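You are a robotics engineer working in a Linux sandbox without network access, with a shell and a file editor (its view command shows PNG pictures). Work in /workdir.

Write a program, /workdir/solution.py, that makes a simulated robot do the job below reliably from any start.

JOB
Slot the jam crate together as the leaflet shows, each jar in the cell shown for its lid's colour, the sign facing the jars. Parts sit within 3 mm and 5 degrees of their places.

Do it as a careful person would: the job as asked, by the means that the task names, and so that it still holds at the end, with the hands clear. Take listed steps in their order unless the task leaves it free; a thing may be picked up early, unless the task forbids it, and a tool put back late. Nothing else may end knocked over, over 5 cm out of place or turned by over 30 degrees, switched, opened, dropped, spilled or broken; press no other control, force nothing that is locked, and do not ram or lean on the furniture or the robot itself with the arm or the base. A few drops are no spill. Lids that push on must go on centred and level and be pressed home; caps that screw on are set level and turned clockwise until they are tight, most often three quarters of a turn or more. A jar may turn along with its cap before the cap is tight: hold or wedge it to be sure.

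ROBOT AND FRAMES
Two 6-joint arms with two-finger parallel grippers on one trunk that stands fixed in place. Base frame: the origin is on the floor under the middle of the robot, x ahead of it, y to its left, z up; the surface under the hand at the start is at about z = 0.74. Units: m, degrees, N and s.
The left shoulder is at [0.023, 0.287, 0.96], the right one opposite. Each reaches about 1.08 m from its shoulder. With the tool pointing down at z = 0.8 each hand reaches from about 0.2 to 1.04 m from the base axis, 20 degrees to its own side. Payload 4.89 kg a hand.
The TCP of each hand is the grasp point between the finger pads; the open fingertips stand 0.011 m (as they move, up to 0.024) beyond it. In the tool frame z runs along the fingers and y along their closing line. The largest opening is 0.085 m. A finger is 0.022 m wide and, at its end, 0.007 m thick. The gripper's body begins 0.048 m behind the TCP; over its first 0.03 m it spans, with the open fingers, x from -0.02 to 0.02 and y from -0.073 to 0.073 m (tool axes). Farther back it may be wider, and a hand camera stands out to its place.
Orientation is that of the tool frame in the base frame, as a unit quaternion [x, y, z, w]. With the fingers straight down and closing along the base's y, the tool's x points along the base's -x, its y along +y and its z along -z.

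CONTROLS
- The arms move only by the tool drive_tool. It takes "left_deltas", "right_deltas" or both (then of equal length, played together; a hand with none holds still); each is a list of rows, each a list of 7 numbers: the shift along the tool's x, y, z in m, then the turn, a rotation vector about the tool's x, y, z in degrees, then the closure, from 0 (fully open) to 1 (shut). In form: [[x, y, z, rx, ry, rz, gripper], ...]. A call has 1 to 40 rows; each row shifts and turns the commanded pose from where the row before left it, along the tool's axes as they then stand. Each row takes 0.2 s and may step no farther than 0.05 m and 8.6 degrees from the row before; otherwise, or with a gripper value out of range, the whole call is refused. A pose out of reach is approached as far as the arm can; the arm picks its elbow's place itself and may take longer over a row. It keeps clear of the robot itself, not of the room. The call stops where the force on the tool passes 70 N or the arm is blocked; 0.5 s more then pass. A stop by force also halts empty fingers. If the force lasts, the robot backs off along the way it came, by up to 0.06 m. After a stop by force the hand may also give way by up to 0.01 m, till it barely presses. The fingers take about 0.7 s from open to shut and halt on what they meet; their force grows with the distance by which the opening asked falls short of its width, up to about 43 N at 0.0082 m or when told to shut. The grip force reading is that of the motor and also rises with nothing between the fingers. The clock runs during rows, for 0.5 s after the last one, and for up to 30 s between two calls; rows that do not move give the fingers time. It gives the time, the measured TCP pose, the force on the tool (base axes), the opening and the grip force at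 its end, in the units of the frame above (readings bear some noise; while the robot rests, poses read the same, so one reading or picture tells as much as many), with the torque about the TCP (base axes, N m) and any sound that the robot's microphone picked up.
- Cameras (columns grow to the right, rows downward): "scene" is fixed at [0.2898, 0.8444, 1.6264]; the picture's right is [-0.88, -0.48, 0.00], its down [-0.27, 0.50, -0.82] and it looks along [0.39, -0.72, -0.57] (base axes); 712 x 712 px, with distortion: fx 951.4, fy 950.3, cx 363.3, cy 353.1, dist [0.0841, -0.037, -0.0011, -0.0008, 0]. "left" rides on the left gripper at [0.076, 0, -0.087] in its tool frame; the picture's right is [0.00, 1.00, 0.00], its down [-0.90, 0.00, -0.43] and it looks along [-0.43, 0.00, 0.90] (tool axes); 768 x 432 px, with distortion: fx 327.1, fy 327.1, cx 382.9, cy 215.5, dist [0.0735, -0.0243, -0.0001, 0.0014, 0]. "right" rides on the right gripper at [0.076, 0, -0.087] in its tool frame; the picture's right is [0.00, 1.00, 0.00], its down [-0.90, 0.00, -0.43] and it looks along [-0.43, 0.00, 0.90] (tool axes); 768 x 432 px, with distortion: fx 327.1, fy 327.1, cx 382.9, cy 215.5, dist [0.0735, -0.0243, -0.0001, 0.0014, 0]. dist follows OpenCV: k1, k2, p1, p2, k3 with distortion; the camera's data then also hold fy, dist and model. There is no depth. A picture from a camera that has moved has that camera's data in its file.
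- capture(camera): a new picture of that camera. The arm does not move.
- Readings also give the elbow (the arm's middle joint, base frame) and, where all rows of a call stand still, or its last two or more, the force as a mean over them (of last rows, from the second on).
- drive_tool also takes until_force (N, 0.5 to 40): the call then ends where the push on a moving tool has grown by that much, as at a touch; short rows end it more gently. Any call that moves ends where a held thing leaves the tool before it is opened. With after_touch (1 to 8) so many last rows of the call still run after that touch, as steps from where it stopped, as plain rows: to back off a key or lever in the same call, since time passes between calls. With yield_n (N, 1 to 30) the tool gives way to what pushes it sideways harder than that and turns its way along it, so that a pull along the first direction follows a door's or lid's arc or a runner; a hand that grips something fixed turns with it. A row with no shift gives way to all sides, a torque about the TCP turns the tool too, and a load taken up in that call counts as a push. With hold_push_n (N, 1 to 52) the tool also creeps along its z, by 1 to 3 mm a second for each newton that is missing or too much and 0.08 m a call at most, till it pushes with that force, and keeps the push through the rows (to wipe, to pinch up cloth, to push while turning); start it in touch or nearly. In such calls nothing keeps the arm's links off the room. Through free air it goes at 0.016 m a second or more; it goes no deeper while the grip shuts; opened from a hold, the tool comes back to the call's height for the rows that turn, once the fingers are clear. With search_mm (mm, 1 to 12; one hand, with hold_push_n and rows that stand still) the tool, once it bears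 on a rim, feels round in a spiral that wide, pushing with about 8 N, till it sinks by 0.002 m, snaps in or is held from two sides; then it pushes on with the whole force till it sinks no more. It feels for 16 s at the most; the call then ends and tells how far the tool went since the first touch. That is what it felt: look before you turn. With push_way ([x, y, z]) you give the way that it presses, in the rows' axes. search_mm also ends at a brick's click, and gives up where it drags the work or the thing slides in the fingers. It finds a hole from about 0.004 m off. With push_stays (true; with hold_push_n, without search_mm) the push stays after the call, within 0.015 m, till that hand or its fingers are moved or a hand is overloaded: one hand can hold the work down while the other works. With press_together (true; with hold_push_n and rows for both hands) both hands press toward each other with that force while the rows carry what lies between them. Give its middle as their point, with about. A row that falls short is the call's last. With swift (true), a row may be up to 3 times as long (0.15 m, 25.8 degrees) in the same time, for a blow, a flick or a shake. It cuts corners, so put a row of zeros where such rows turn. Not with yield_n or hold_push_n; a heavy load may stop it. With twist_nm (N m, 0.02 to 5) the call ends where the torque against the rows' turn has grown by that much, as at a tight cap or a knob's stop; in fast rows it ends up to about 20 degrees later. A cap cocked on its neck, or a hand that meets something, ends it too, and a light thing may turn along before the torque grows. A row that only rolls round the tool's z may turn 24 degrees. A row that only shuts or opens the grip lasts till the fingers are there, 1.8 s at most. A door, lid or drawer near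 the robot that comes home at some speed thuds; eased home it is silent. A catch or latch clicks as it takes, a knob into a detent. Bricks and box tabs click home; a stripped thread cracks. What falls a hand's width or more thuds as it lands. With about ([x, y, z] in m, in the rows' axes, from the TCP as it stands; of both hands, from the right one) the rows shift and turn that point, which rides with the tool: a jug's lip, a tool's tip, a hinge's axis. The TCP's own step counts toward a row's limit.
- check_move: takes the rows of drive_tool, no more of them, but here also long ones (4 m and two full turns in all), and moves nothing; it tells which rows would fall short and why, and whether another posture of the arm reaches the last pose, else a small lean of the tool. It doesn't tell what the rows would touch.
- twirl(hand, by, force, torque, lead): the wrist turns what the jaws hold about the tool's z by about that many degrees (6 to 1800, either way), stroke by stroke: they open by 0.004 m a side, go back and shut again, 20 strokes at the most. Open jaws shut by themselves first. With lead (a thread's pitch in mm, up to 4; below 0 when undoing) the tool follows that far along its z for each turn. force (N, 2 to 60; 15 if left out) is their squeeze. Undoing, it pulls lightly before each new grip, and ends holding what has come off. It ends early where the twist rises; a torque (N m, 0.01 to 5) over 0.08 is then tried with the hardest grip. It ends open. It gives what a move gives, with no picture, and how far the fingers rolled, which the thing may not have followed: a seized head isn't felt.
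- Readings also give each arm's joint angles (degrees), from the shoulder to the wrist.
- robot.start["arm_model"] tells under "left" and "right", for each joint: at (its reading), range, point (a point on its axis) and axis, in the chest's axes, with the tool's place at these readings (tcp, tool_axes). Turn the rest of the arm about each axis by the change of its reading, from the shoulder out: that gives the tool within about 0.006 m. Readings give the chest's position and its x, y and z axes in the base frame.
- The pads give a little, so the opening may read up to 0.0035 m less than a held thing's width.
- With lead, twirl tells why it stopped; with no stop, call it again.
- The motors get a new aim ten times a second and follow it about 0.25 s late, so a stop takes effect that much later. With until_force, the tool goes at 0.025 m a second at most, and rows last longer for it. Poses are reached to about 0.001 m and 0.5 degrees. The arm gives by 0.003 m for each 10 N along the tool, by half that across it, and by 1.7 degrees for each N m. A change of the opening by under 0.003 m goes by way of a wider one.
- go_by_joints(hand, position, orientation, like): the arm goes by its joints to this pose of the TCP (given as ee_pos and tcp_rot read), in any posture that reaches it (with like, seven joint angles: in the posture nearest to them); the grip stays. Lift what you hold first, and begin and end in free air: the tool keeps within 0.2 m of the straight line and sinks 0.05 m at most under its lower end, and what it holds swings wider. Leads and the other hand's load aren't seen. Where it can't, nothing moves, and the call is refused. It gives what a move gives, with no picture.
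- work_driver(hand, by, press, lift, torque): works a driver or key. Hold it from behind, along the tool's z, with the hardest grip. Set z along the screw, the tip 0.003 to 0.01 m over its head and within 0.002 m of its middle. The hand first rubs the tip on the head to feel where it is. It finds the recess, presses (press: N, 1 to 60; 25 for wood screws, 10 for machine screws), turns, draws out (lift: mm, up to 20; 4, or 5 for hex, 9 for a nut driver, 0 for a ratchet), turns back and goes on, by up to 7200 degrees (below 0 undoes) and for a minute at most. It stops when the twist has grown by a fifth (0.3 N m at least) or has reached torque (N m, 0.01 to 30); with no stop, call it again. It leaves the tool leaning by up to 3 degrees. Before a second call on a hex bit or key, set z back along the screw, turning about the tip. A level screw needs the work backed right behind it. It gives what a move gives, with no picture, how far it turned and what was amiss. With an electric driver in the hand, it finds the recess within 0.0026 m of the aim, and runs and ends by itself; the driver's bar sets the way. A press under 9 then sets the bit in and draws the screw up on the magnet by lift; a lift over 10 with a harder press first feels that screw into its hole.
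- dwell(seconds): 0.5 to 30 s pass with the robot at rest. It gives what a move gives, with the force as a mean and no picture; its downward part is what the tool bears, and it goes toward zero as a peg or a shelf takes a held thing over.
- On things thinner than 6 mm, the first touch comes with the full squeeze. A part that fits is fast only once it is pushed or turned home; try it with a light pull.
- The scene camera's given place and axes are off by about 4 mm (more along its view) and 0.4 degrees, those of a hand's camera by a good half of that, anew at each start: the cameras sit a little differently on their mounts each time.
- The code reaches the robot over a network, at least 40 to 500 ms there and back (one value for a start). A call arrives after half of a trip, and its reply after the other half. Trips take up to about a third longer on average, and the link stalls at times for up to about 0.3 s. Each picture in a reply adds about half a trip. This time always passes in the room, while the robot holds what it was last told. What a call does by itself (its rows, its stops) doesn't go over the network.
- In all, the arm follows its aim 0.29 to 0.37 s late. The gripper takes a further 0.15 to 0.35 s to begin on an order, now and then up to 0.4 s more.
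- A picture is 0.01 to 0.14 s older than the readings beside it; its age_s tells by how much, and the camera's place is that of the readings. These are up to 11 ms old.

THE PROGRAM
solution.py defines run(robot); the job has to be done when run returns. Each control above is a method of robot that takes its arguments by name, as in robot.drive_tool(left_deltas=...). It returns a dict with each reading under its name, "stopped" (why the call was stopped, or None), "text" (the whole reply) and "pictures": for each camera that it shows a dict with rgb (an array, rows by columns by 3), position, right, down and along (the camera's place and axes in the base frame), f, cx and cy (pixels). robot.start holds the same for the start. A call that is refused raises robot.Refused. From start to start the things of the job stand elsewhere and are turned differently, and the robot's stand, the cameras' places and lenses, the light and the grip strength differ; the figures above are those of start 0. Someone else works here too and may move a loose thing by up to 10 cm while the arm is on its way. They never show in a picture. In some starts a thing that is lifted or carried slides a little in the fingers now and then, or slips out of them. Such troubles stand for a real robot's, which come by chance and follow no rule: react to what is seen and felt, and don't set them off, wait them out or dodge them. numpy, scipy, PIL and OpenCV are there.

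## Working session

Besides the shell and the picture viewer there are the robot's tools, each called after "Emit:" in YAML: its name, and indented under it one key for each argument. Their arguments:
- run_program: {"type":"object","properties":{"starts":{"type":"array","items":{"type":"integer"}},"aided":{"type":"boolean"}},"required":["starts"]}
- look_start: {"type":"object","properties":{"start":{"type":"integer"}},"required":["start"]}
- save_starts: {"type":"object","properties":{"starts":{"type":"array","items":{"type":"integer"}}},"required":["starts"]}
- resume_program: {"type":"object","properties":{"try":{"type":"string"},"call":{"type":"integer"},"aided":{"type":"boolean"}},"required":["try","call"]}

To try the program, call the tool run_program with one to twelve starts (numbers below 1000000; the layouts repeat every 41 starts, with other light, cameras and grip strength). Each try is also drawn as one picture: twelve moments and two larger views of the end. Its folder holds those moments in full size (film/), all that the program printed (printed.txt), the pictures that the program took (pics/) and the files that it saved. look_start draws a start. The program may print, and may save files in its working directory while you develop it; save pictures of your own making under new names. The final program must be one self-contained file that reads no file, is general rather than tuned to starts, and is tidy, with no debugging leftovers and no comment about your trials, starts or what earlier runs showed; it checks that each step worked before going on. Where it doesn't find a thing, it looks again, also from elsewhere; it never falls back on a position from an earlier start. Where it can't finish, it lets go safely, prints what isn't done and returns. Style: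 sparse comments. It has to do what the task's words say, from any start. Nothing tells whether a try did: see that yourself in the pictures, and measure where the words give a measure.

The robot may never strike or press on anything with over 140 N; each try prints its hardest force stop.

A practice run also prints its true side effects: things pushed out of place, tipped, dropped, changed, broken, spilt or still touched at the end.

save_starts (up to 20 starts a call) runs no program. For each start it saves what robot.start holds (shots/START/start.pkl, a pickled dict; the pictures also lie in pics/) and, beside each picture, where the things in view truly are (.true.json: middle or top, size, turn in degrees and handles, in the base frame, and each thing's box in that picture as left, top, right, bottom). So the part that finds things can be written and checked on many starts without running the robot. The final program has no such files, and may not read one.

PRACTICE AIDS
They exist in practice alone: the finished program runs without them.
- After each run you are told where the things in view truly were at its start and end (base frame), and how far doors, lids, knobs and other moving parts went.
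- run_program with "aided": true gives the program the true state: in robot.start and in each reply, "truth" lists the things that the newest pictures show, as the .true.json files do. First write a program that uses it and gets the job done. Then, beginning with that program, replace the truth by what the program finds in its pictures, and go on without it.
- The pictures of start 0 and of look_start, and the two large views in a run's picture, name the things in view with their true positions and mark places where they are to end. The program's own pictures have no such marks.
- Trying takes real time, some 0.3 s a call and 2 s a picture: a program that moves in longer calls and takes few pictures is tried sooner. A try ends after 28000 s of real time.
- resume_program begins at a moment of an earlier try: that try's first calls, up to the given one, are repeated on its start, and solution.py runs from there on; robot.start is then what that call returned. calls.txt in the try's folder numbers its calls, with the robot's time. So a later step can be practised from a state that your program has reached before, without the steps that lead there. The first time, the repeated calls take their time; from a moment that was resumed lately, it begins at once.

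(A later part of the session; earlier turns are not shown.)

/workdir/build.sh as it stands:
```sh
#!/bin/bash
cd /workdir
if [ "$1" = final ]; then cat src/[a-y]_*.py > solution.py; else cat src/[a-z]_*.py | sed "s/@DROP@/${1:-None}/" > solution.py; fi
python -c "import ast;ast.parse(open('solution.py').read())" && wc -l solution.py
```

```bash
cd /workdir; cat src/d_grips.py; sed -n 1,330p src/e_job.py
```

```text
# ---------------------------------------------------------------- grips

FIRM, FAIR = 55, 115  # highest cost of a grip for fitting a part, and for moving it


class Grips:
    """Tool poses in the frame of a part, with the width that each spans and a cost."""

    def __init__(self, poses, widths, costs):
        order = np.argsort(costs, kind="stable")
        self.poses, self.costs = poses[order], costs[order]
        self.widths = np.broadcast_to(widths, costs.shape)[order]

    def __add__(self, other):
        return Grips(*(np.concatenate([getattr(g, k) for g in (self, other)]) for k in ("poses", "widths", "costs")))


def jar_grips():
    yaw, lean = grid(np.arange(0, 360, 15), np.arange(-56, 57, 7))
    tip = -16 + 4 * abs(np.sin(np.radians(lean)))
    return Grips(looking_down(0, 0, tip, yaw, lean) @ shift(z=-fingertip(44)), 44.0, abs(lean) * 1.0)


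def face_grips(panel):
    """Grips through the panel's thickness."""
    panel = Panel(panel.name, panel.kind)
    panel.at = EYE4
    reach = (panel.half - 10) // 10 * 10
    depths = (11, 4, 20, 29, 36) if panel.body < 50 else (11, 4, 40, 65, 90, 116, 123)
    x, depth, lean, yaw = grid(np.arange(-reach, reach + 1, 10), depths, np.arange(-180, 180, 10), (0, 180))
    T = shift(x, 0, -depth) @ turn(y=lean) @ looking_down(0, 0, 0, yaw)
    px, pz = grid((-9, -3, 3, 9), np.arange(-11, 23, 5))
    covered = (panel.distance(apply(T, np.c_[px, 0 * px, pz])) < 0).mean(1)
    behind = apply(T, np.array([(px, 0, pz) for px in (-20, -8, 8, 20) for pz in (-26, -40, -60)] + [CAMERA, (0, 0, -14)]))
    good = (covered > 0.45) & (panel.distance(behind).min(1) > 0)
    cost = 0.5 * abs(x) + 0.7 * np.minimum(abs(lean), 50 + 0.1 * abs(lean)) + 1.5 * np.minimum(abs(depth - 11), 10)
    return Grips(T[good], 6.0, cost[good])


def edge_grips(panel):
    """Grips across a panel, or across a tab of the sign, for one that lies or leans on its face."""
    places = {"cross": [(x, -20, 40) for x in (-70, -12, 12, 70)] + [(x, -25.5, 51) for x in (-40, 40)],
              "long": [(x, -20, 40) for x in (-103, -78, -54, -12, 0, 12, 54, 78, 103)],
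              "sign": [(x, -128.5, 28) for x in (-40, 40)]}[panel.kind]
    k, face, yaw, slant, lean, spare = grid(range(len(places)), (-90, 90), (0, 180), np.arange(-45, 46, 7.5),
                                            (0,) if panel.kind == "sign" else (0, -10, 10), (0, 1, 2.2))
    x, z, width = np.array(places)[k].T
    sine, cosine = abs(np.sin(np.radians(slant))), np.cos(np.radians(slant))
    if panel.kind == "sign":
        z, yaw, beyond = z - (11 + 3 * sine) / cosine, yaw + 90, 2.2 - 10 * sine
    else:
        beyond, width = width / 2 * sine + 3 * cosine - 0.8 - 0.19 * abs(lean), np.round(width * cosine + 6 * sine)
    T = shift(x, 0, z) @ turn(x=face + slant) @ looking_down(0, 0, 0, yaw, lean) @ shift(z=beyond - spare - fingertip(width))
    return Grips(T, width, 120 + 0.2 * abs(x) + np.maximum(abs(x) - 60, 0) + 2 * abs(slant) + 3 * abs(lean) + 12 * spare)


def wide(width):
    """Opening with which the fingers go round a thing of this width."""
    return width + (14 if width < 42 else 18)


def strain(side, T):
    reach, bend, roll, _ = arm_state(side, T)
    return 0.8 * np.maximum(30 - reach, 0) + 0.03 * abs(roll) + 0.3 * np.maximum(abs(roll) - 140, 0)


def fitness(hand, T, width, things, rise):
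    """Cost of working at tool poses T with the fingers just open; infinite where it cannot be done."""
    cost = np.full(len(T), np.inf)
    raised, backed = shift(z=rise) @ T, T @ shift(z=-45)
    for w in set(width):
        ok = (width == w) & reachable(hand.side, T) & reachable(hand.side, raised, 4) & reachable(hand.side, backed, 4)
        if ok.any():
            gap = np.min([hand.gap(P, things, o) for P, o in
                          ((T[ok], w), (T[ok], wide(w)), (T[ok] @ shift(z=-22), wide(w)), (backed[ok], wide(w)))], axis=0)
            cost[ok] = np.where(gap > 0.3, strain(hand.side, raised[ok]) + 4 * np.maximum(4.5 - gap, 0), np.inf)
    return cost


def best_goal(hand, grip, width, goals, things):
    """Cost and index of the goal pose that suits this grip best."""
    T = goals @ grip
    cost = fitness(hand, T, np.full(len(T), width), things, 55)
    if hand.load:
        cost += 0.04 * abs(arm_state(hand.side, T)[2] - arm_state(hand.side, hand.at)[2])
    return cost.min(), int(cost.argmin())


def best_grip(hand, part, grips, goals, things, limit=np.inf):
    """Pose and width of the best grip that takes the part where it is and suits one of goals."""
    best = (np.inf, None, None)
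    able = reachable(hand.side, part.at @ grips.poses) & (grips.costs < limit)
    if goals is not None:
        able &= reachable(hand.side, goals[:, None] @ grips.poses).any(0)
    able = np.nonzero(able)[0]
    for first in range(0, len(able), 80):
        batch = able[first:first + 80]
        if grips.costs[batch[0]] > best[0]:
            break
        costs = grips.costs[batch] + fitness(hand, part.at @ grips.poses[batch], grips.widths[batch], things, 25)
        for cost, k in sorted(zip(costs, batch))[:12 if part.kind == "jar" else 80]:
            if cost < best[0]:
                cost += 0 if goals is None else best_goal(hand, grips.poses[k], grips.widths[k], goals, things)[0]
                if cost < best[0]:
                    best = (cost, grips.poses[k], grips.widths[k])
    return best[1:]


def meeting(giver, taker, grip):
    """Where between the arms the giver can hold its load for the taker's grip; None if nowhere."""
    yaw, lean, side = grid(np.arange(0, 360, 15), np.arange(-60, 61, 15), np.arange(-60, 61, 15))
    at = looking_down(0, 0, 0, yaw, lean) @ turn(x=side) @ giver.hold
    at[:, :3, 3] = [720, 0, 960] + at[:, :3, 2] * giver.load.depth / 2
    able, cost, inmost = reachable(taker.side, at @ grip @ shift(z=-110)), 0, 0
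    for hand, T in ((giver, at @ inverse(giver.hold)), (taker, at @ grip)):
        outward = np.sign(hand.home[1, 3])
        inmost += np.minimum(outward * (T @ shift(z=-242))[:, 1, 3], outward * arm_state(hand.side, T)[3][:, 1])
        able &= reachable(hand.side, T, 20) & (T[:, 2, 2] < -0.3)
        cost += strain(hand.side, T) + 30 * T[:, 2, 2] + 0.5 * np.maximum(abs(arm_state(hand.side, T)[1] - 90) - 50, 0)
    cost = np.where(able & (inmost > 230), cost - 0.1 * inmost, np.inf)
    return at[cost.argmin()] if cost.min() < np.inf else None


# ---------------------------------------------------------------- the job

TABLE_AREA = (480, 1200, -750, 620)
LOOKOUTS = ((700, 300), (720, 50), (800, 200), (620, 450), (640, -100),
            (700, -330), (820, -400), (740, -80), (640, -520), (860, -250), (620, -150))
PACKING = (("end", "cross"), ("end", "cross"), ("short divider", "cross"), ("short divider", "cross"),
           ("side", "long"), ("side", "long"), ("long divider", "long"), ("sign", "sign"))
PLAN = (("green", "blue", "purple"), ("red", "orange", "yellow"))
SPINS = turn(z=np.arange(0, 360, 15))
FLIPS = turn(z=np.array([0, 180]))
SIGN_SEAT = shift(0, 94, 127)[None]


def cross_seat(u):
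    return shift(u, 0, 40) @ turn(z=90) @ FLIPS


def long_seat(v):
    return shift(0, v, 40) @ FLIPS


def cell_seat(row, column):
    return shift(66 * (column - 1), 33 - 66 * row, 76) @ SPINS


def frame(holder):
    return holder.at if holder else EYE4


def seat_error(part, goals):
    """Distance of the part's middle from its place, and its angle to it."""
    middle = np.array([[0, 0, -part.depth / 2]])
    distance = np.linalg.norm(apply(goals, middle)[:, 0] - apply(part.at, middle), axis=1)
    off = inverse(goals) @ part.at
    angle = tilt(off) if part.kind == "jar" else np.linalg.norm(rotvec(off), axis=1)
    k = np.argmin(distance + angle)
    return distance[k], angle[k]


class Job:
    def __init__(self, robot):
        self.left, self.right = self.hands = Hand(robot, "left"), Hand(robot, "right")
        self.base, self.rack, self.board = make_base(), make_rack(), slab("board", -130, 130, -90, 90, 8)
        self.panels = [Panel(*entry) for entry in PACKING]
        self.jars = [Jar(colour) for colour in HUES]
        self.holder = dict.fromkeys(self.panels, self.rack)
        self.grips = {p.kind: face_grips(p) + edge_grips(p) for p in self.panels[3::2]} | {"jar": jar_grips()}
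        self.done, self.overviews, self.stands = set(), [], {}

    def things(self, *without):
        everything = [self.base, self.rack, self.board, *self.panels, *self.jars, *self.hands]
        return [t for t in everything if t.at is not None and not t.lost and t not in without]

    def contents(self, holder):
        return [part for part, where in self.holder.items() if where is holder]

    def other(self, hand):
        return self.left if hand is self.right else self.right

    def bearer(self, part):
        return next((hand for hand in self.hands if hand.load is part), None)

    def retire(self, hand):
        if paces(hand.at, hand.home, 60, 400) > 1:
            hand.travel(hand.home, self.things())

    def look_at(self, hand, target, distance, way=-UP, yaw=None):
        hand.travel(hand.viewpoint(target, distance, self.things(), way, yaw), self.things())
        return hand.look()

    # ------------------------------------------------------------ finding things

    def overview(self, hand, x, y, height=1130):
        if np.linalg.norm(self.other(hand).at[:2, 3] - [x, y]) < 400:
            self.retire(self.other(hand))
        if not hand.load:
            hand.open(85)
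        hand.travel(looking_down(x, y, height), self.things())
        self.overviews.append(hand.look())
        return self.overviews[-1]

    def spot(self, thing, z, view, least, yaws):
        """Looks for a level thing in one view; keeps its pose only where the match is good."""
        poses = scan(thing, view, z, TABLE_AREA, yaws, 6)
        poses = [T for T in poses if view.sees(apply(T, thing.skin)).mean() > 0.6]
        if not poses or best_fit(thing, poses, [view], (6, 6, 7, 0, 0, 3)) < least:
            thing.at = None
        else:
            thing.at[2, 3] = z

    def spot_jars(self):
        """Finds the jars in the overviews by their shape and shares the lid colours out among them."""
        things = self.things(*self.jars, *self.hands)
        found = standing_jars(self.overviews, things)
        tints = [list(lid_tint(jar, self.overviews, things + found).values()) for jar in found]
        tints = np.reshape(tints, (-1, len(HUES)))
        for jar in self.jars:
            jar.at, jar.lost = None, True
        for i, k in zip(*linear_sum_assignment(tints, maximize=True)):
            if tints[i, k] > (0.15 if len(found) == len(HUES) else 0.5):
                self.jars[k].at, self.jars[k].lost = found[i].at, False

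    def survey(self, height):
        self.overviews, self.rack.at, self.rack.lost = [], EYE4, False
        for panel, y in zip(self.panels, SLOTS):
            panel.at = shift(0, y, panel.depth)
        packed = together(self.rack, self.panels)
        in_rack = [panel.at for panel in self.panels]
        for thing in (packed, self.base, self.rack, *self.panels):
            thing.at = None
        self.retire(self.right)
        for x, y in LOOKOUTS[:5]:
            view = self.overview(self.left, x, y, height)
            for thing, z in ((packed, TABLE + 8), (self.base, TABLE + 12)):
                if thing.at is None:
                    self.spot(thing, z, view, 0.42, np.arange(0, 360, 3))
            if packed.at is not None and self.base.at is not None and len(self.overviews) > 1:
                break
        else:
            raise Setback("the base or the rack of panels was not found")
        self.rack.at = packed.at
        for panel, T in zip(self.panels, in_rack):
            panel.at = self.rack.at @ T
        self.tune(self.left)
        self.sight(self.rack, self.overviews, 8)
        self.sight(self.rack, [self.look_at(self.left, self.rack.at[:3, 3], 300)], 4)
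        face_sign(self.panels[-1], self.overviews, self.things(*self.hands))
        for k, (x, y) in enumerate(LOOKOUTS[5:]):
            view = self.overview(self.right, x, y, height)
            if self.board.at is None:
                self.spot(self.board, TABLE + 8, view, 0.4, np.arange(0, 180, 3))
            if k >= 2:
                self.spot_jars()
                if not any(jar.lost for jar in self.jars):
                    break
        self.tune(self.right)
        self.spot_jars()
        if self.board.at is not None:
            align(self.board, self.overviews, (7, 7, 0, 0, 0, 2), self.things(*self.hands))

    def tune(self, hand):
        """Calibrates a hand's camera on the base."""
        self.retire(self.other(hand))
        views = []
        for more in (((-80, 290, 0, 0), (-80, 220, 0.6, -70), (0, 230, 0.6, 0), (80, 220, 0.6, 70), (80, 200, 0, 0)),
                     ((40, 260, 0.3, 0), (-40, 260, 0.3, 0))):
            for yaw, distance, slant, bearing in more:
                centre = self.base.at[:3, 3]
                outward = np.degrees(np.arctan2(centre[1] - hand.home[1, 3], centre[0]))
                way = slant * turn(z=outward + bearing)[:3, 0] - UP
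                views.append(self.look_at(hand, centre, distance, way, outward + 180 + yaw))
            if calibrate(hand, self.base, views):
                return best_fit(self.base, self.base.at @ FLIPS, views, (1, 1, 0, 0, 0, 0.4))
        raise Setback(f"the camera of the {hand.name} could not be calibrated")

    def group(self, holder):
        """One model of a holder with its panels, and the things that may hide it."""
        panels = [part for part in self.contents(holder) if part.kind != "jar"]
        return together(holder, panels), self.things(holder, *panels)

    def shove(self, holder, at):
        change = at @ inverse(holder.at)
        for thing in (holder, *self.contents(holder)):
            thing.at = change @ thing.at

    def sight(self, holder, views, span=5):
        """Measures again where the base or the rack stands, with all that is in it."""
        group, things = self.group(holder)
        for size in (span, 25):
            group.at = holder.at
            if align(group, views, (size, size, 0, 0, 0, size / 3), things) > 0.4:
                return self.shove(holder, group.at)
        holder.lost = True
        raise Setback(f"the {holder.name} is not where it was")

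    def side_view(self, hand):
        """The other hand's picture, tied to the crate as this hand measured it; none if the crate is not seen."""
        view = self.other(hand).look()
        group, things = self.group(self.base)
        if align(group, [view], (5, 5, 4, 0, 0, 1), things) < 0.35:
            return []
        view.given = self.base.at @ inverse(group.at) @ view.given
        return [view]

    def confirm(self, part, views, span, slotted=False):
        """Measures a part near where it is thought to be; one in a slot can only shift along it."""
        before = part.at
        if align(part, views, span, self.things()) < (0.3 if part.kind == "jar" else 0.36):
            part.at, part.lost = before, not self.bearer(part)
            raise Setback(f"the {part.name} is not where it was")
        if slotted:
            part.at = before @ shift((inverse(before) @ part.at)[0, 3])

    def views_round(self, place):
        """Pictures of a place from above and from all sides."""
        hand = self.left if place[1] > -120 else self.right
        for each in self.hands:
            each.move(shift(z=max(0, 960 - each.at[2, 3])) @ each.aim, 15)
        hand.open(85)
        self.retire(self.other(hand))
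        ways = [-UP] + [0.6 * turn(z=bearing)[:3, 0] - UP for bearing in (0, 90, 180, -90)]
        views = [self.look_at(hand, np.array([*place[:2], TABLE + 25]), 370, way) for way in ways]
        for holder in (self.base, self.rack):
            if np.linalg.norm(holder.at[:2, 3] - place[:2]) < 220:
                self.sight(holder, views)
        return views

    def search(self, part):
        """Looks for a part round the place where it was last seen, then all over the table."""
        self.holder[part] = None
        places = [np.array([x, y, TABLE]) for x in (680, 920) for y in (-480, -220, 40, 300)]
        if part.at is not None:
            last = part.at[:3, 3]
            places = [last, last + [30, 30, 0]] + sorted(places, key=lambda p: np.linalg.norm(p - last))
        for place in places:
            if locate(part, self.views_round(place), self.things(*self.hands), place):
                return
        raise Failure(f"the {part.name} was not found")

    def refind(self, holder):
        hand = self.right if self.right.load else self.left
        x, y, z = holder.at[:3, 3]
        for dx, dy in ((-60, 0), (-100, 80), (-100, -80)):
            group = self.group(holder)[0]
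            self.spot(group, z, self.overview(hand, x + dx, y + dy), 0.36, np.arange(0, 360, 3))
            if group.at is not None:
                holder.lost = False
                return self.shove(holder, group.at)
        raise Setback(f"the {holder.name} was not found")

    def inspect(self, parts):
        """Measures parts that stand together from all sides; those that do not show are lost."""
        views = self.views_round(np.mean([part.at[:3, 3] for part in parts], axis=0))
        for part in parts:
            if part.kind == "long":
                slide(part, views, 75, self.things())
            elif part.kind == "sign":
                face_sign(part, views, self.things())
            with contextlib.suppress(Setback):
                self.confirm(part, views, (4, 4, 3, 3, 3, 0) if part.kind == "jar" else (3, 3, 4, 3, 2, 1))

    # ------------------------------------------------------------ handling things

    def lookout(self, hand, goal):
        """Where the free hand sees the face of a panel that the other brings to goal."""
        target = goal[:3, 3] - 15 * UP
        bearing = np.radians(np.arange(20, 111, 10)) * (1 if hand is self.left else -1)
        ways = np.c_[np.cos(bearing), np.sin(bearing), 0 * bearing]
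        way = ways[np.argmax(abs(ways @ goal[:3, 1]))]
        keep_out = Solid("", [(-150, 150, -150, 150, 0, 600)], rectangle(-150, 150, -150, 150, 0) +
                         rectangle(-150, 150, -150, 150, 600), shift(*target[:2], TABLE))
        things = self.things(hand, hand.load) + [keep_out]
        return self.other(hand).viewpoint(target, 390, things, way - 0.85 * UP, sidelong=True)

    def grasp(self, hand, part, grip, width):
        """Closes the hand on a part, checking before and after that the part is there."""
        holder, by_faces = self.holder.get(part), width < 10
        hand.open(wide(width))
        hand.travel(part.at @ grip @ shift(z=-50), self.things())
        views = [hand.look()]
        if holder:
            self.sight(holder, views)
        if part.kind == "jar":
            self.confirm(part, views, (8, 8, 2, 3, 3, 0))
        elif by_faces:
            self.confirm(part, views, (4 * (part.kind != "long"), 2.5, 0, 0, 0, 1), slotted=bool(holder))
        else:
            self.confirm(part, views, (3, 0, 3, 0, 1.5, 0))
        goal, expected = part.at @ grip, part.at
        hand.settle(goal @ shift(z=-45))
        stopped = hand.move(goal, 5, until_force=6)
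        try:
            if paces(hand.at, goal, 3 if stopped else 5, 3) > 1:
                part.lost = not self.bearer(part)
                raise Setback(f"the fingers did not get round the {part.name}")
            if part.kind == "jar":
                self.confirm(part, [hand.look()], (4, 4, 1, 1, 1, 0))
                if seat_error(part, expected[None])[0] > 3:
                    raise Setback(f"the {part.name} has shifted")
            elif not by_faces:
                hand.settle(goal)
            hand.shut()
            if abs(hand.opening - width) > (2.5 if by_faces else 4 if part.kind == "jar" else 9):
                hand.open(wide(width))
                part.lost = not self.bearer(part)
                raise Setback(f"the {part.name} was not gripped")
        except Setback:
            hand.move(hand.aim @ shift(z=-50), 12)
            raise
        off = inverse(hand.at) @ part.at @ grip
        hand.load, hand.width, self.holder[part] = part, width, None
        hand.hold = nudge([off[0, 3], 0, off[2, 3], 0, rotvec(off)[1], 0]) @ inverse(grip)

    def take(self, part, holder, seats):
        """Picks the part up; gives the hand, and whether the grip is good only for a resting place."""
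        hands = (self.right, self.left) if part.kind == "jar" else self.hands
        things, source = self.things(part, *self.hands), self.holder.get(part)
        for aim, hand in itertools.product(("seat", "rest", "anywhere"), hands):
            where, places = self.rests(part) if aim == "rest" else (holder, seats)
            goals = None if aim == "anywhere" else frame(where) @ places
            limit = np.inf if goals is None else FIRM if where is self.base else FAIR
            grip, width = best_grip(hand, part, self.grips[part.kind], goals, things, limit)
            if grip is not None:
                if source is not self.rack or hand is self.right or holder is self.rack:
                    self.retire(self.other(hand))
                self.grasp(hand, part, grip, width)
                if source is self.rack:
                    self.drag(hand, source)
                self.lift(hand, 8 if source is self.base or part.kind == "jar" else 3)
                return hand, aim != "seat"
        try:
            self.rake(part) or self.clear_round(part)
        finally:
            part.lost = True
        raise Setback(f"the {part.name} cannot be gripped")

    def can_grip(self, part, *without):
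        things = self.things(part, *self.hands, *without)
        return any(best_grip(hand, part, self.grips[part.kind], None, things)[0] is not None for hand in self.hands)

    def rake(self, part):
        """Slides a lying panel with the fingertips to the nearest place where it can be gripped."""
        if part.kind == "jar" or abs(part.at[2, 1]) < 0.8:
            return False
        things, trial = self.things(part, *self.hands), Panel(part.name, part.kind)
        x, lean, yaw = grid((0, -12, 12, -45, 45), (0, -20, 20), np.arange(0, 360, 30) + heading(part.at))
        spots = apply(part.at, np.c_[x, 0 * x, 0 * x - part.body / 2]) + 3 * UP
        tools = looking_down(*spots.T, yaw, lean) @ shift(z=-fingertip(0))
```

```bash
cd /workdir; sed -n 331,720p src/e_job.py
```

```text
        least = min(clearance(apply(part.at, part.skin), 0, things), 0) - 2
        for distance, bearing in itertools.product((30, 50, 80, 120), np.arange(0, 360, 45) + heading(part.at)):
            way = np.array(line(EYE4, shift(*distance * turn(z=bearing)[:3, 0]), 10))
            trial.at = way[-1] @ part.at
            if (clearance(apply(way @ part.at, part.skin), 0, things).min() < least
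                    or self.over_table(apply(trial.at, part.skin)).mean() < 0.9 or not self.can_grip(trial, part)):
                continue
            for hand in self.hands:
                passes = shift(z=3) @ way[:, None] @ tools
                good = (reachable(hand.side, passes) & (hand.gap(passes, things, 0) > 1)).all(0)
                if good.any():
                    self.retire(self.other(hand))
                    hand.shut()
                    hand.travel(shift(z=40) @ tools[good][0], self.things())
                    hand.move(shift(z=-48) @ hand.aim, 3, until_force=3)
                    hand.move(way[-1] @ hand.aim, 4, hold_push_n=4, push_way=(-hand.aim[2, :3]).tolist())
                    hand.move(shift(z=60) @ hand.aim, 12)
                    part.at = trial.at
                    return True
        return False

    def clear_round(self, part):
        """Moves away the one loose neighbour that keeps the hands from a part."""
        for other in self.contents(self.rack) + [jar for jar in self.jars if not self.holder.get(jar)]:
            if other is not part and not other.lost and self.can_grip(part, other):
                where, places = self.rests(other)
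                away = np.linalg.norm((frame(where) @ places - other.at)[:, :2, 3], axis=1) > 50
                if away.any():
                    return self.bring(other, where, places[away])

    def lift(self, hand, pull):
        """Draws the load up with at most pull newtons, rocking it where it jams."""
        part, start = hand.load, hand.aim
        foot, rise = hand.at @ hand.hold @ shift(z=9 - part.depth), shift(z=12 if part.kind == "jar" else 24)
        for rock in (0, 2.5, -2.5):
            if rock:
                hand.move(foot @ turn(x=rock) @ inverse(foot) @ start, 8)
            if not hand.move(rise @ hand.aim, 4, until_force=pull):
                return
        hand.move(start, 8)
        self.let_go(hand)
        raise Setback(f"the {part.name} is stuck")

    def let_go(self, hand):
        hand.load.lost = True
        hand.open(wide(hand.width))
        hand.move(hand.aim @ shift(z=-60), 12)

    def drag(self, hand, holder):
        """Slides a holder to the stand chosen for it, by the panel that the hand holds in it."""
        start, way = hand.at, (self.stands.get(holder, holder.at) - holder.at)[:3, 3]
        if np.linalg.norm(way) > 8:
            hand.move(shift(*way) @ hand.aim, 5, until_force=20)
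        change = shift(*(hand.at - start)[:2, 3])
        self.shove(holder, change @ holder.at)
        return change

    def hand_over(self, giver, holder, seats):
        """Passes a panel to the other hand, in a grip that gets it further."""
        taker, part = self.other(giver), giver.load
        grips, things, options = self.grips[part.kind], self.things(part, *self.hands), []
        theirs, own = gripper(wide(6)), gripper(wide(giver.width))
        for grip, cost in zip(grips.poses[grips.costs < FAIR], grips.costs):
            points = apply(giver.hold @ grip @ shift(z=np.array([0, -25, -50, -90])), theirs[:, :3])
            if (np.linalg.norm(points[..., None, :] - own[:, :3], axis=-1) - own[:, 3] - theirs[:, 3:]).min() > 7:
                direct = best_goal(taker, grip, 6.0, frame(holder) @ seats, things)[0] if cost < FIRM else np.inf
                resting = best_goal(taker, grip, 6.0, self.rack.at @ self.rests(part)[1], things)[0]
                options.append((cost + min(direct, resting + 60, 200), grip))
                if len(options) == 60:
                    break
        for _, grip in sorted(options, key=lambda o: o[0]):
            at = meeting(giver, taker, grip)
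            if at is not None:
                break
        else:
            raise Setback(f"the {part.name} cannot be handed over")
        self.retire(taker)
        giver.travel(at @ inverse(giver.hold), self.things())
        taker.open(wide(6))
        taker.travel(part.at @ grip @ shift(z=-110), self.things())
        self.check_hold(giver, [giver.look(), taker.look()])
        self.grasp(taker, part, grip, 6.0)
        giver.open(wide(giver.width))
        giver.move(giver.aim @ shift(z=-90), 12)
        self.retire(giver)

    def put_down(self, hand):
        """Lays the load on a free place on the table and lets go."""
        part = hand.load
        with contextlib.suppress(Setback):
            tool = pose(axes=hand.aim[:3, :3]) if part.kind == "jar" else looking_down(0, 0, 0, heading(hand.aim))
            points = apply(tool @ hand.hold, part.skin)
            spot = self.free_spot(part, hand.side)[:3, 3] - [*points.mean(0)[:2], points[:, 2].min() - 40]
            hand.travel(shift(*spot) @ tool, self.things())
        if hand.load:
            hand.move(shift(z=TABLE - 20 - apply(part.at, part.skin)[:, 2].min()) @ hand.aim, 3, until_force=4)
        self.let_go(hand)

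    def check_hold(self, hand, views):
        """Measures how the load lies in the fingers, in case it has slid."""
        part, pivot, results = hand.load, pose(inverse(hand.hold)[:3, 3]), []
        if part.kind == "jar":
            spans, pivot = ((2.5, 1, 2.5, 0, 2, 0), (7, 1, 7, 0, 6, 0)), inverse(hand.hold)
        elif hand.width > 10:
            spans = (3, 3, 2, 6, 1, 4), (10, 8, 4, 30, 1, 15)
        else:
            x = part.kind != "long"
            spans = (2.5 * x, 1, 2.5, 0, 2, 0.5), (12 * x, 1, 28, 0, 14, 0.5)
        for span, bonus in zip(spans, (0.03, 0)):
            part.at = hand.at @ hand.hold
            results.append((align(part, views, span, self.things(), pivot) + bonus, part.at))
        quality, part.at = max(results, key=lambda r: r[0])
        if part.kind == "long" and len(views) > 1:
            slide(part, views, 30, self.things())
            quality = align(part, views, (1, 0.5, 1, 0, 1, 0.3), self.things(), pivot)
        if quality > 0.3:
            hand.hold = inverse(hand.at) @ part.at
        part.at = hand.at @ hand.hold

    def place(self, hand, holder, seat):
        """Lowers the load to its seat (in the holder's frame, or the room's)."""
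        part = hand.load
        is_jar, tabs = part.kind == "jar", holder is self.base and part.kind in ("cross", "sign")
        entry = 11 if tabs else {None: 0, self.rack: 18, self.base: 40}[holder]
        aside, watched = 12 if tabs else 0, holder is self.base and not is_jar
        rims = [] if is_jar else [(entry, 1)] + watched * [(entry if tabs else 19, 0)]

        def tool(height, x=0.0, y=0.0):
            return frame(holder) @ seat @ shift(x, y, height) @ inverse(hand.hold)

        def measure():
            views = [hand.look()]
            if holder:
                self.sight(holder, views)
            bare = together(self.base, [])
            if tabs and align(bare, views, (1, 1, 0, 0, 0, 0.4), self.things(holder)) > 0.45:
                self.shove(holder, bare.at)
            self.check_hold(hand, views + (self.side_view(hand) if watched else []))

        def height():
            return hand.at[2, 3] - tool(0)[2, 3]

        free = self.other(hand)
        lookout = self.lookout(hand, holder.at @ seat) if watched else free.home
        moves = paces(free.at, lookout, 70, 25) > 1
        if moves:
            self.retire(free)
        hand.travel(tool(entry + (15 if is_jar else 32), y=aside), self.things())
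        if moves and watched:
            free.open(85)
            free.travel(lookout, self.things())
        measure()
        for along in (0, 0, 3.5, -3.5, 7, -7) if part.kind == "long" else (0, 0, 0, 0):
            if not is_jar:
                hand.move(tool(entry + 6, along, aside), 5, until_force=5)
                measure()
            hand.settle(tool(entry + 4, along))
            hand.move(tool(-4, along), 2.5 if is_jar else 1.5, until_force=3 if is_jar else 5)
            for level, axis in rims:
                if abs(height() - level) < 5:
                    self.wiggle(hand, (holder.at @ seat)[:3, axis])
                    hand.move(shift(z=-height() - 4) @ hand.aim, 1.5, until_force=5)
            if height() > 3:
                measure()
            if height() < 3:
                break
            hand.move(shift(z=entry + 6 - height()) @ hand.aim, 8)
        else:
            raise Setback(f"the {part.name} does not go in")
        if watched:
            hand.move(shift(z=-8) @ hand.aim, 1, until_force=12)
        return tool(0) @ hand.hold

    def wiggle(self, hand, way):
        """Feels for the slot to and fro, pushing lightly."""
        push = (hand.aim[:3, :3].T @ -UP).tolist()
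        start = hand.aim
        for first, last in ((0, 1.2), (1.2, -1.2), (-1.2, 2.8), (2.8, -2.8)):
            step = np.sign(last - first) * 0.3
            hand.drive([shift(*way * s) @ hand.aim for s in np.arange(step, last - first + step / 2, step)],
                       hold_push_n=4, push_way=push)
            if start[2, 3] - hand.at[2, 3] > 2.5:
                return

    def release(self, hand, holder, at):
        part = hand.load
        hand.open(hand.width + (9 if part.kind == "jar" else 12))
        part.at, self.holder[part] = at, holder
        hand.move(hand.aim @ shift(z=-55), 12)
        views = [hand.look()]
        if holder:
            self.sight(holder, views)
        if part.kind == "jar":
            self.confirm(part, views, (4, 4, 2, 2, 2, 0))
        elif holder is self.base:
            views += self.side_view(hand)
            slide(part, views, 75, self.things())
            self.confirm(part, views, (2, 3, 4, 3, 2, 1))
        elif part.kind == "long":
            self.inspect([part])
        else:
            self.confirm(part, views, (4, 3, 0, 0, 0, 1), slotted=True)

    def seated(self, part, holder, seats, within=2.3):
        distance, angle = seat_error(part, frame(holder) @ seats)
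        return not part.lost and distance < (within if holder is self.base else 12) and angle < 4.5

    def rests(self, part):
        """Where a part can be set down to be gripped anew."""
        if part.kind == "jar":
            return None, self.free_spot(part, "right") @ shift(z=part.depth) @ SPINS
        slots = shift(0, SLOTS, part.depth)
        free = clearance(apply(self.rack.at @ slots, part.skin), 0, self.things(part, self.rack, *self.hands)) > 7
        if not free.any():
            raise Setback(f"no free slot for the {part.name}")
        return self.rack, (slots[free, None] @ FLIPS).reshape(-1, 4, 4)

    def over_table(self, points):
        """Which points have wood under them in one of the overviews."""
        wood, points = np.zeros(len(points), bool), points * [1, 1, 0] + TABLE * UP
        for view in self.overviews:
            hue, saturation, _ = hsv(view.colours(points)).T
            wood |= view.sees(points) & (abs(hue - 36) < 20) & (saturation > 0.22)
        return wood

    def free_spot(self, part, side, keep_out=()):
        """The nearest level place on the table or the board that has room for the part."""
        x, y = grid(np.arange(*TABLE_AREA[:2], 10), np.arange(*TABLE_AREA[2:], 10))
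        a, radius = np.radians(np.arange(0, 360, 30)), part.skin[:, 0].max()
        places = np.c_[x, y, 0 * x + TABLE][reachable(side, looking_down(x, y, TABLE + 120, 90), 30)]
        rim = (places[:, None] + max(60, radius) * np.c_[np.cos(a), np.sin(a), 0 * a]).reshape(-1, 3)
        places = places[self.over_table(rim).reshape(-1, len(a)).all(1)]
        things = [*self.things(part, self.board, *self.hands), *keep_out]
        good = np.min([t.distance(places + 10 * UP) for t in things], axis=0) > max(65, radius + 10)
        if self.board.at is not None:
            edge = (abs(apply(inverse(self.board.at), places)[:, :2]) - self.board.high[0, :2]).max(1)
            places[edge < 0, 2] += 8
            good &= abs(edge) > 36
        if not good.any():
            raise Setback(f"no free place for the {part.name}")
        return shift(*min(places[good], key=lambda p: np.linalg.norm(p - part.at[:3, 3])))

    def deliver(self, hand, holder, seats, regrip):
        """Takes the load to its seat, else to a resting place, else to the other hand."""
        part = hand.load
        for direct in (False,) if regrip else (True, False):
            where, places = (holder, seats) if direct else self.rests(part)
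            cost, k = best_goal(hand, inverse(hand.hold), hand.width, frame(where) @ places, self.things(part, *self.hands))
            if cost < np.inf:
                at = self.place(hand, where, places[k])
                if where is self.base and part.kind == "cross":
                    at = self.drag(hand, where) @ at
                return self.release(hand, where, at)
        if part.kind == "jar":
            raise Setback(f"the {part.name} cannot be set down")
        self.hand_over(hand, holder, seats)

    def bring(self, part, holder, seats):
        """Works on a part until it is seen to sit in one of the seats."""
        failures, trouble = 0, None
        for _ in range(14):
            try:
                for thing in (self.base, self.rack):
                    if thing.lost:
                        self.refind(thing)
                        failures = 0
                hand, regrip = self.bearer(part), failures > 0
                if hand and failures > 1:
                    self.put_down(hand)
                if not self.bearer(part):
                    failures = 0
                    if part.lost:
                        self.search(part)
                    if self.seated(part, holder, seats):
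                        return self.book(part, holder, seats)
                    hand, regrip = self.take(part, holder, seats)
                self.deliver(hand, holder, seats, regrip)
                failures = 0
            except Setback as setback:
                failures, trouble = failures + 1, setback
        raise Failure(f"the {part.name} could not be put in place: {trouble}")

    def book(self, part, holder, seats):
        self.holder[part] = holder
        if holder is self.base and part.kind != "jar":
            part.at = min(holder.at @ seats, key=lambda T: paces(T, part.at, 1))

    # ------------------------------------------------------------ the order of work

    def better_stand(self):
        """The smallest move of the base that brings every place within easy reach, and the jars in its way."""
        seats = np.concatenate([cross_seat(u)[:1] for u in (-99, 99)] + [long_seat(v)[:1] for v in (-66, 66)] + [SIGN_SEAT])
        lean, yaw = grid((-20, 0, 20), (0, 180))
        panel_tools = seats[:, None] @ looking_down(0, 0, 35, yaw, lean)
        lean, yaw = grid((-21, 0, 21), np.arange(0, 360, 30))
        jar_tools = np.array([cell_seat(r, c)[0] for r in (0, 1) for c in (0, 2)])[:, None] @ looking_down(0, 0, 70, yaw, lean)
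        rim = apply(self.base.at, self.base.skin)
        fixed = [t for t in (self.rack, self.board) if t.at is not None]
        least = [min(t.distance(rim).min() - 1, 20) for t in fixed]
        options = []
        for dx, dy in zip(*grid(np.arange(0, -201, -10), np.arange(-80, 81, 10))):
            at = shift(dx, dy) @ self.base.at
            if reachable("left", at @ panel_tools, 12).any(1).all() and reachable("right", at @ jar_tools, 12).any(1).all():
                swept = np.concatenate([rim + [dx * s, dy * s, 0] for s in np.linspace(0, 1, 6)])
                if all(t.distance(swept).min() >= gap for t, gap in zip(fixed, least)):
                    jars = [j for j in self.jars if (dx or dy) and not j.lost and j.distance(swept + 10 * UP).min() < 25]
                    options.append((np.hypot(dx, dy) + 70 * len(jars), shift(dx, dy), jars))
        return min(options, key=lambda o: o[0])[1:] if options else (EYE4, [])

    def make_room(self):
        """Chooses where the rack and the base are to stand, and moves the jars that are in the way."""
        lean, yaw = grid(np.arange(-40, 41, 10), (0, 180))
        sign_tools = self.panels[-1].at @ looking_down(0, 0, 14, yaw, lean)
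        pull = next((x for x in (0, -15, -25) if reachable("left", shift(x) @ sign_tools, 12).any()), -32)
        if pull:
            self.stands[self.rack] = shift(pull) @ self.rack.at
        change, in_the_way = self.better_stand()
        self.stands[self.base] = change @ self.base.at
        lane = [Solid("", [(-118, 118, -85, 108, -12, 0)], self.base.lines, T)
                for T in line(self.base.at, self.stands[self.base], 40)]
        for jar in in_the_way:
            self.bring(jar, None, self.free_spot(jar, "right", lane) @ shift(z=jar.depth) @ SPINS)

    def fit(self, steps):
        """Does the steps, looks at the result from all sides and mends what is out of place."""
        for _ in range(3):
            for part, seats in steps:
                self.bring(part, self.base, seats)
                self.done.add(part)
            self.inspect([part for part, _ in steps])
            for part, seats in steps:
                if self.seated(part, self.base, seats, 2.8):
                    self.book(part, self.base, seats)
                else:
                    self.done.discard(part)
            steps = [step for step in steps if step[0] not in self.done]
            if not steps:
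                return
        raise Failure("some parts do not stay in place")

    def work(self):
        for height in (1130, 1080, 1160):
            with contextlib.suppress(Setback):
                self.survey(height)
                break
        else:
            raise Failure("the base and the rack of panels could not be made out")
        ends, dividers, sides, (spine, sign) = (self.panels[k:k + 2] for k in (0, 2, 4, 6))
        self.make_room()
        near = 1 if self.base.at[:2, 0] @ ([50, 480] - self.base.at[:2, 3]) > 0 else -1
        crosses = [(part, cross_seat(u * near)) for part, u in zip(ends + dividers, (99, -99, -33, 33))]
        for part, seats in crosses:
            self.bring(part, self.base, seats)
            self.done.add(part)
        self.stands.pop(self.base)
        self.bring(sign, self.rack, shift(0, SLOTS[0], sign.depth) @ FLIPS)  # it overhangs the long panels
        self.fit(crosses + [(spine, long_seat(0)), (sides[0], long_seat(-66)), (sides[1], long_seat(66))])
        by_colour = {jar.colour: jar for jar in self.jars}
        columns = (0, 1, 2) if self.base.at[:2, 0] @ (self.right.home - self.base.at)[:2, 3] > 0 else (2, 1, 0)
        self.fit([(by_colour[PLAN[row][column]], cell_seat(row, column)) for row in (0, 1) for column in columns]
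                 + [(sign, SIGN_SEAT)])

    def clear_hands(self):
        for hand in sorted(self.hands, key=lambda h: not h.load):
            with contextlib.suppress(Setback, hand.robot.Refused):
                if hand.load:
                    self.put_down(hand)
            with contextlib.suppress(Setback, hand.robot.Refused):
                self.retire(hand)


def run(robot):
    job = Job(robot)
    try:
        job.work()
        print("The crate is assembled and filled, and its sign is up.")
    except (Failure, Setback, robot.Refused) as trouble:
        print(f"Stopped: {trouble}.")
        print("Not in place:", ", ".join(part.name for part in job.panels + job.jars if part not in job.done))
    finally:
        job.clear_hands()
```

```bash
cd /workdir; cat src/z_debug.py; ./build.sh
```

```text
# ================================================================ development hooks (not in the final file)
import pickle as _pk, time as _tm, traceback as _tb
np.set_printoptions(precision=1, suppress=True, linewidth=200)
_log = open('log.txt', 'w')
class _D: t = 0; depth = 0; n = 0; calls = 0; job = None; truth = {}; pics = []
def _say(*a):
    _log.write('%4d %6.1f ' % (_D.calls, _D.t) + ' ' * _D.depth + ' '.join(map(str, a)) + '\n'); _log.flush()
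def _f(x):
    if isinstance(x, np.ndarray) and x.shape == (4, 4): return '<%s %s>' % (x[:3, 3], rotvec(x))
    if isinstance(x, np.ndarray): return str(x) if x.size < 7 else 'A%s' % (x.shape,)
    if isinstance(x, View): return 'v%d' % x.n
    if hasattr(x, 'name'): return x.name
    if isinstance(x, (list, tuple)): return '[' + ','.join(map(_f, x[:6])) + ']' if len(x) < 9 else '[..]'
    if isinstance(x, (float, np.floating)): return '%.2f' % x
    return str(x) if not callable(x) else 'fn'
def _wrap(cls, name):
    fn = getattr(cls, name)
    def w(self, *a, **k):
        _say(name, *([self.side] if isinstance(self, Hand) else []), *map(_f, a)); _D.depth += 1
        try: return fn(self, *a, **k)
        except Setback as e:
            if not getattr(e, 'said', 0): _say('SETBACK', e); e.said = 1
            raise
        finally: _D.depth -= 1
    setattr(cls, name, w)
for _n in 'survey tune search grasp place wiggle release bring lift rake clear_round hand_over put_down inspect refind'.split():
    if hasattr(Job, _n): _wrap(Job, _n)
_align = align
def align(thing, views, span, things=(), pivot=EYE4):
    a = thing.at; q = _align(thing, views, span, things, pivot); d = inverse(a @ pivot) @ thing.at @ pivot
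    import sys; who = sys._getframe(1).f_code.co_name
    if who in ('sight', 'confirm', 'check_hold', 'inspect', 'measure', 'side_view'):
        _say('  ', who, thing.name, _f(views), 'q%.2f' % q, d[:3, 3], rotvec(d), '@', thing.at[:3, 3], 'tilt %.1f' % tilt(thing.at))
    return q
_slide = slide
def slide(panel, views, reach, things=()):
    a = panel.at; r = _slide(panel, views, reach, things); _say('   slide', (inverse(a) @ panel.at)[0, 3].round(1)); return r
_loc = locate
def locate(part, views, things, place):
    r = _loc(part, views, things, place)
    _say('   locate', part.name, _f(views), r, *(['q%.2f' % match(part, views, things), apply(part.at, np.array([[0, 0, -part.depth / 2]]))[0], 'tilt %.1f pitch %.1f head %.0f' % (tilt(part.at), np.degrees(np.arcsin(part.at[2, 0])), heading(part.at))] if r else []))
    if _D.last.get('truth') and part.at is not None:
        key = part.name.split()[-1]
        c = [(np.linalg.norm(1000 * np.array(t['centre']) - apply(part.at, np.array([[0, 0, -part.depth / 2]]))[0]), t['name'], t['centre'], t['tilt'], t['yaw']) for t in _D.last['truth'] if key in t['name']]
        if c: _say('    truth', *map(_f, min(c)))
    return r
_cal = calibrate
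def calibrate(hand, base, views):
    r = _cal(hand, base, views); _say('calib', r, hand.mount[:3, 3], rotvec(hand.mount).round(2).tolist(), base.at[:3, 3], heading(base.at).round(2), [int(100 * match(base, [v])) for v in views]); return r
_look = Hand.look
def _look2(self):
    v = _look(self); v.n = _D.n; _D.n += 1
    d = {k: x for k, x in v.__dict__.items() if k not in ('slopes', 'hand', 'rgb')}
    d.update(side=self.side, mount=self.mount, png=cv2.imencode('.png', v.rgb)[1], truth=_D.last.get('truth'), call=_D.calls,
             world=[(t.name, getattr(t, 'kind', ''), t.at, getattr(t, 'lost', 0)) for t in [_D.job.base, _D.job.rack, _D.job.board] + _D.job.panels + _D.job.jars],
             hands=[(h.at, h.opening) for h in _D.job.hands])
    _pk.dump(d, open('v%d.pkl' % v.n, 'wb')); return v
Hand.look = _look2
class _R:
    def __init__(s, r): s.r = r; s.start = r.start; s.Refused = r.Refused
    def __getattr__(s, n):
        def call(**k):
            _D.calls += 1
            try: r = getattr(s.r, n)(**k)
            except s.Refused as e: _say('REFUSED', n, str(e)[:300]); raise
            _D.last = r; _D.t = r.get('t', _D.t)
            side = k.get('hand') or ('left' if 'left_deltas' in k else 'right')
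            if n == 'drive_tool' and (r['stopped'] or len(k) > 1):
                _say('   drive', side, len(k[side + '_deltas']), {a: b for a, b in k.items() if a[-6:] != 'deltas' and a != 'push_way'}, np.array(r[side + '_ee_pos']) * 1e3, 'F', r[side + '_contact_force'], 'w', r[side + '_grip_width'], (r['stopped'] or '')[:70])
            for key in r:
                if 'sound' in key or 'hear' in key or 'short' in key: _say('   ', key, r[key])
            return r
        return call
_DROP = @DROP@
_drive = Hand.drive
def _drive2(self, poses, **k):
    import sys
    f = sys._getframe(1); part = self.load
    if _DROP and part and f.f_code.co_name == 'travel' and f.f_back.f_code.co_name == 'place' and not hasattr(part, 'tested'):
        part.tested = True
        if _D.rng.random() < _DROP[1 if part.kind == 'jar' else 0]:
            n = max(1, int(len(poses) * _D.rng.uniform(0.1, 1.1)))
            _drive(self, poses[:n]); _say('FORCED DROP', part.name, _f(part.at))
            self.load = None; self.closure = 1 - (self.opening + 6) / 85; _drive(self, [self.aim]); _drive(self, [self.aim] * 3)
            self.move(shift(z=25) @ self.aim) if part.kind == 'jar' else None
            part.lost = True; raise Setback('forced')
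    return _drive(self, poses, **k)
Hand.drive = _drive2
_init = Job.__init__
def _init2(self, robot): _D.job = self; _init(self, robot); _D.rng = np.random.default_rng(int(1e4 * robot.start['left_ee_pos'][0] + 1e5 * robot.start['right_ee_pos'][2]) + (_DROP[2] if _DROP else 0))
Job.__init__ = _init2
_run = run
def run(robot):
    t0 = _tm.process_time()
    try: _run(_R(robot))
    except Exception: _say(_tb.format_exc()); print(_tb.format_exc()[-700:])
    _say('END cpu %.0f pics %d' % (_tm.process_time() - t0, _D.n)); print('t', _D.t, 'pics', _D.n, 'setbacks', open('log.txt').read().count('SETBACK'))
1856 solution.py
```

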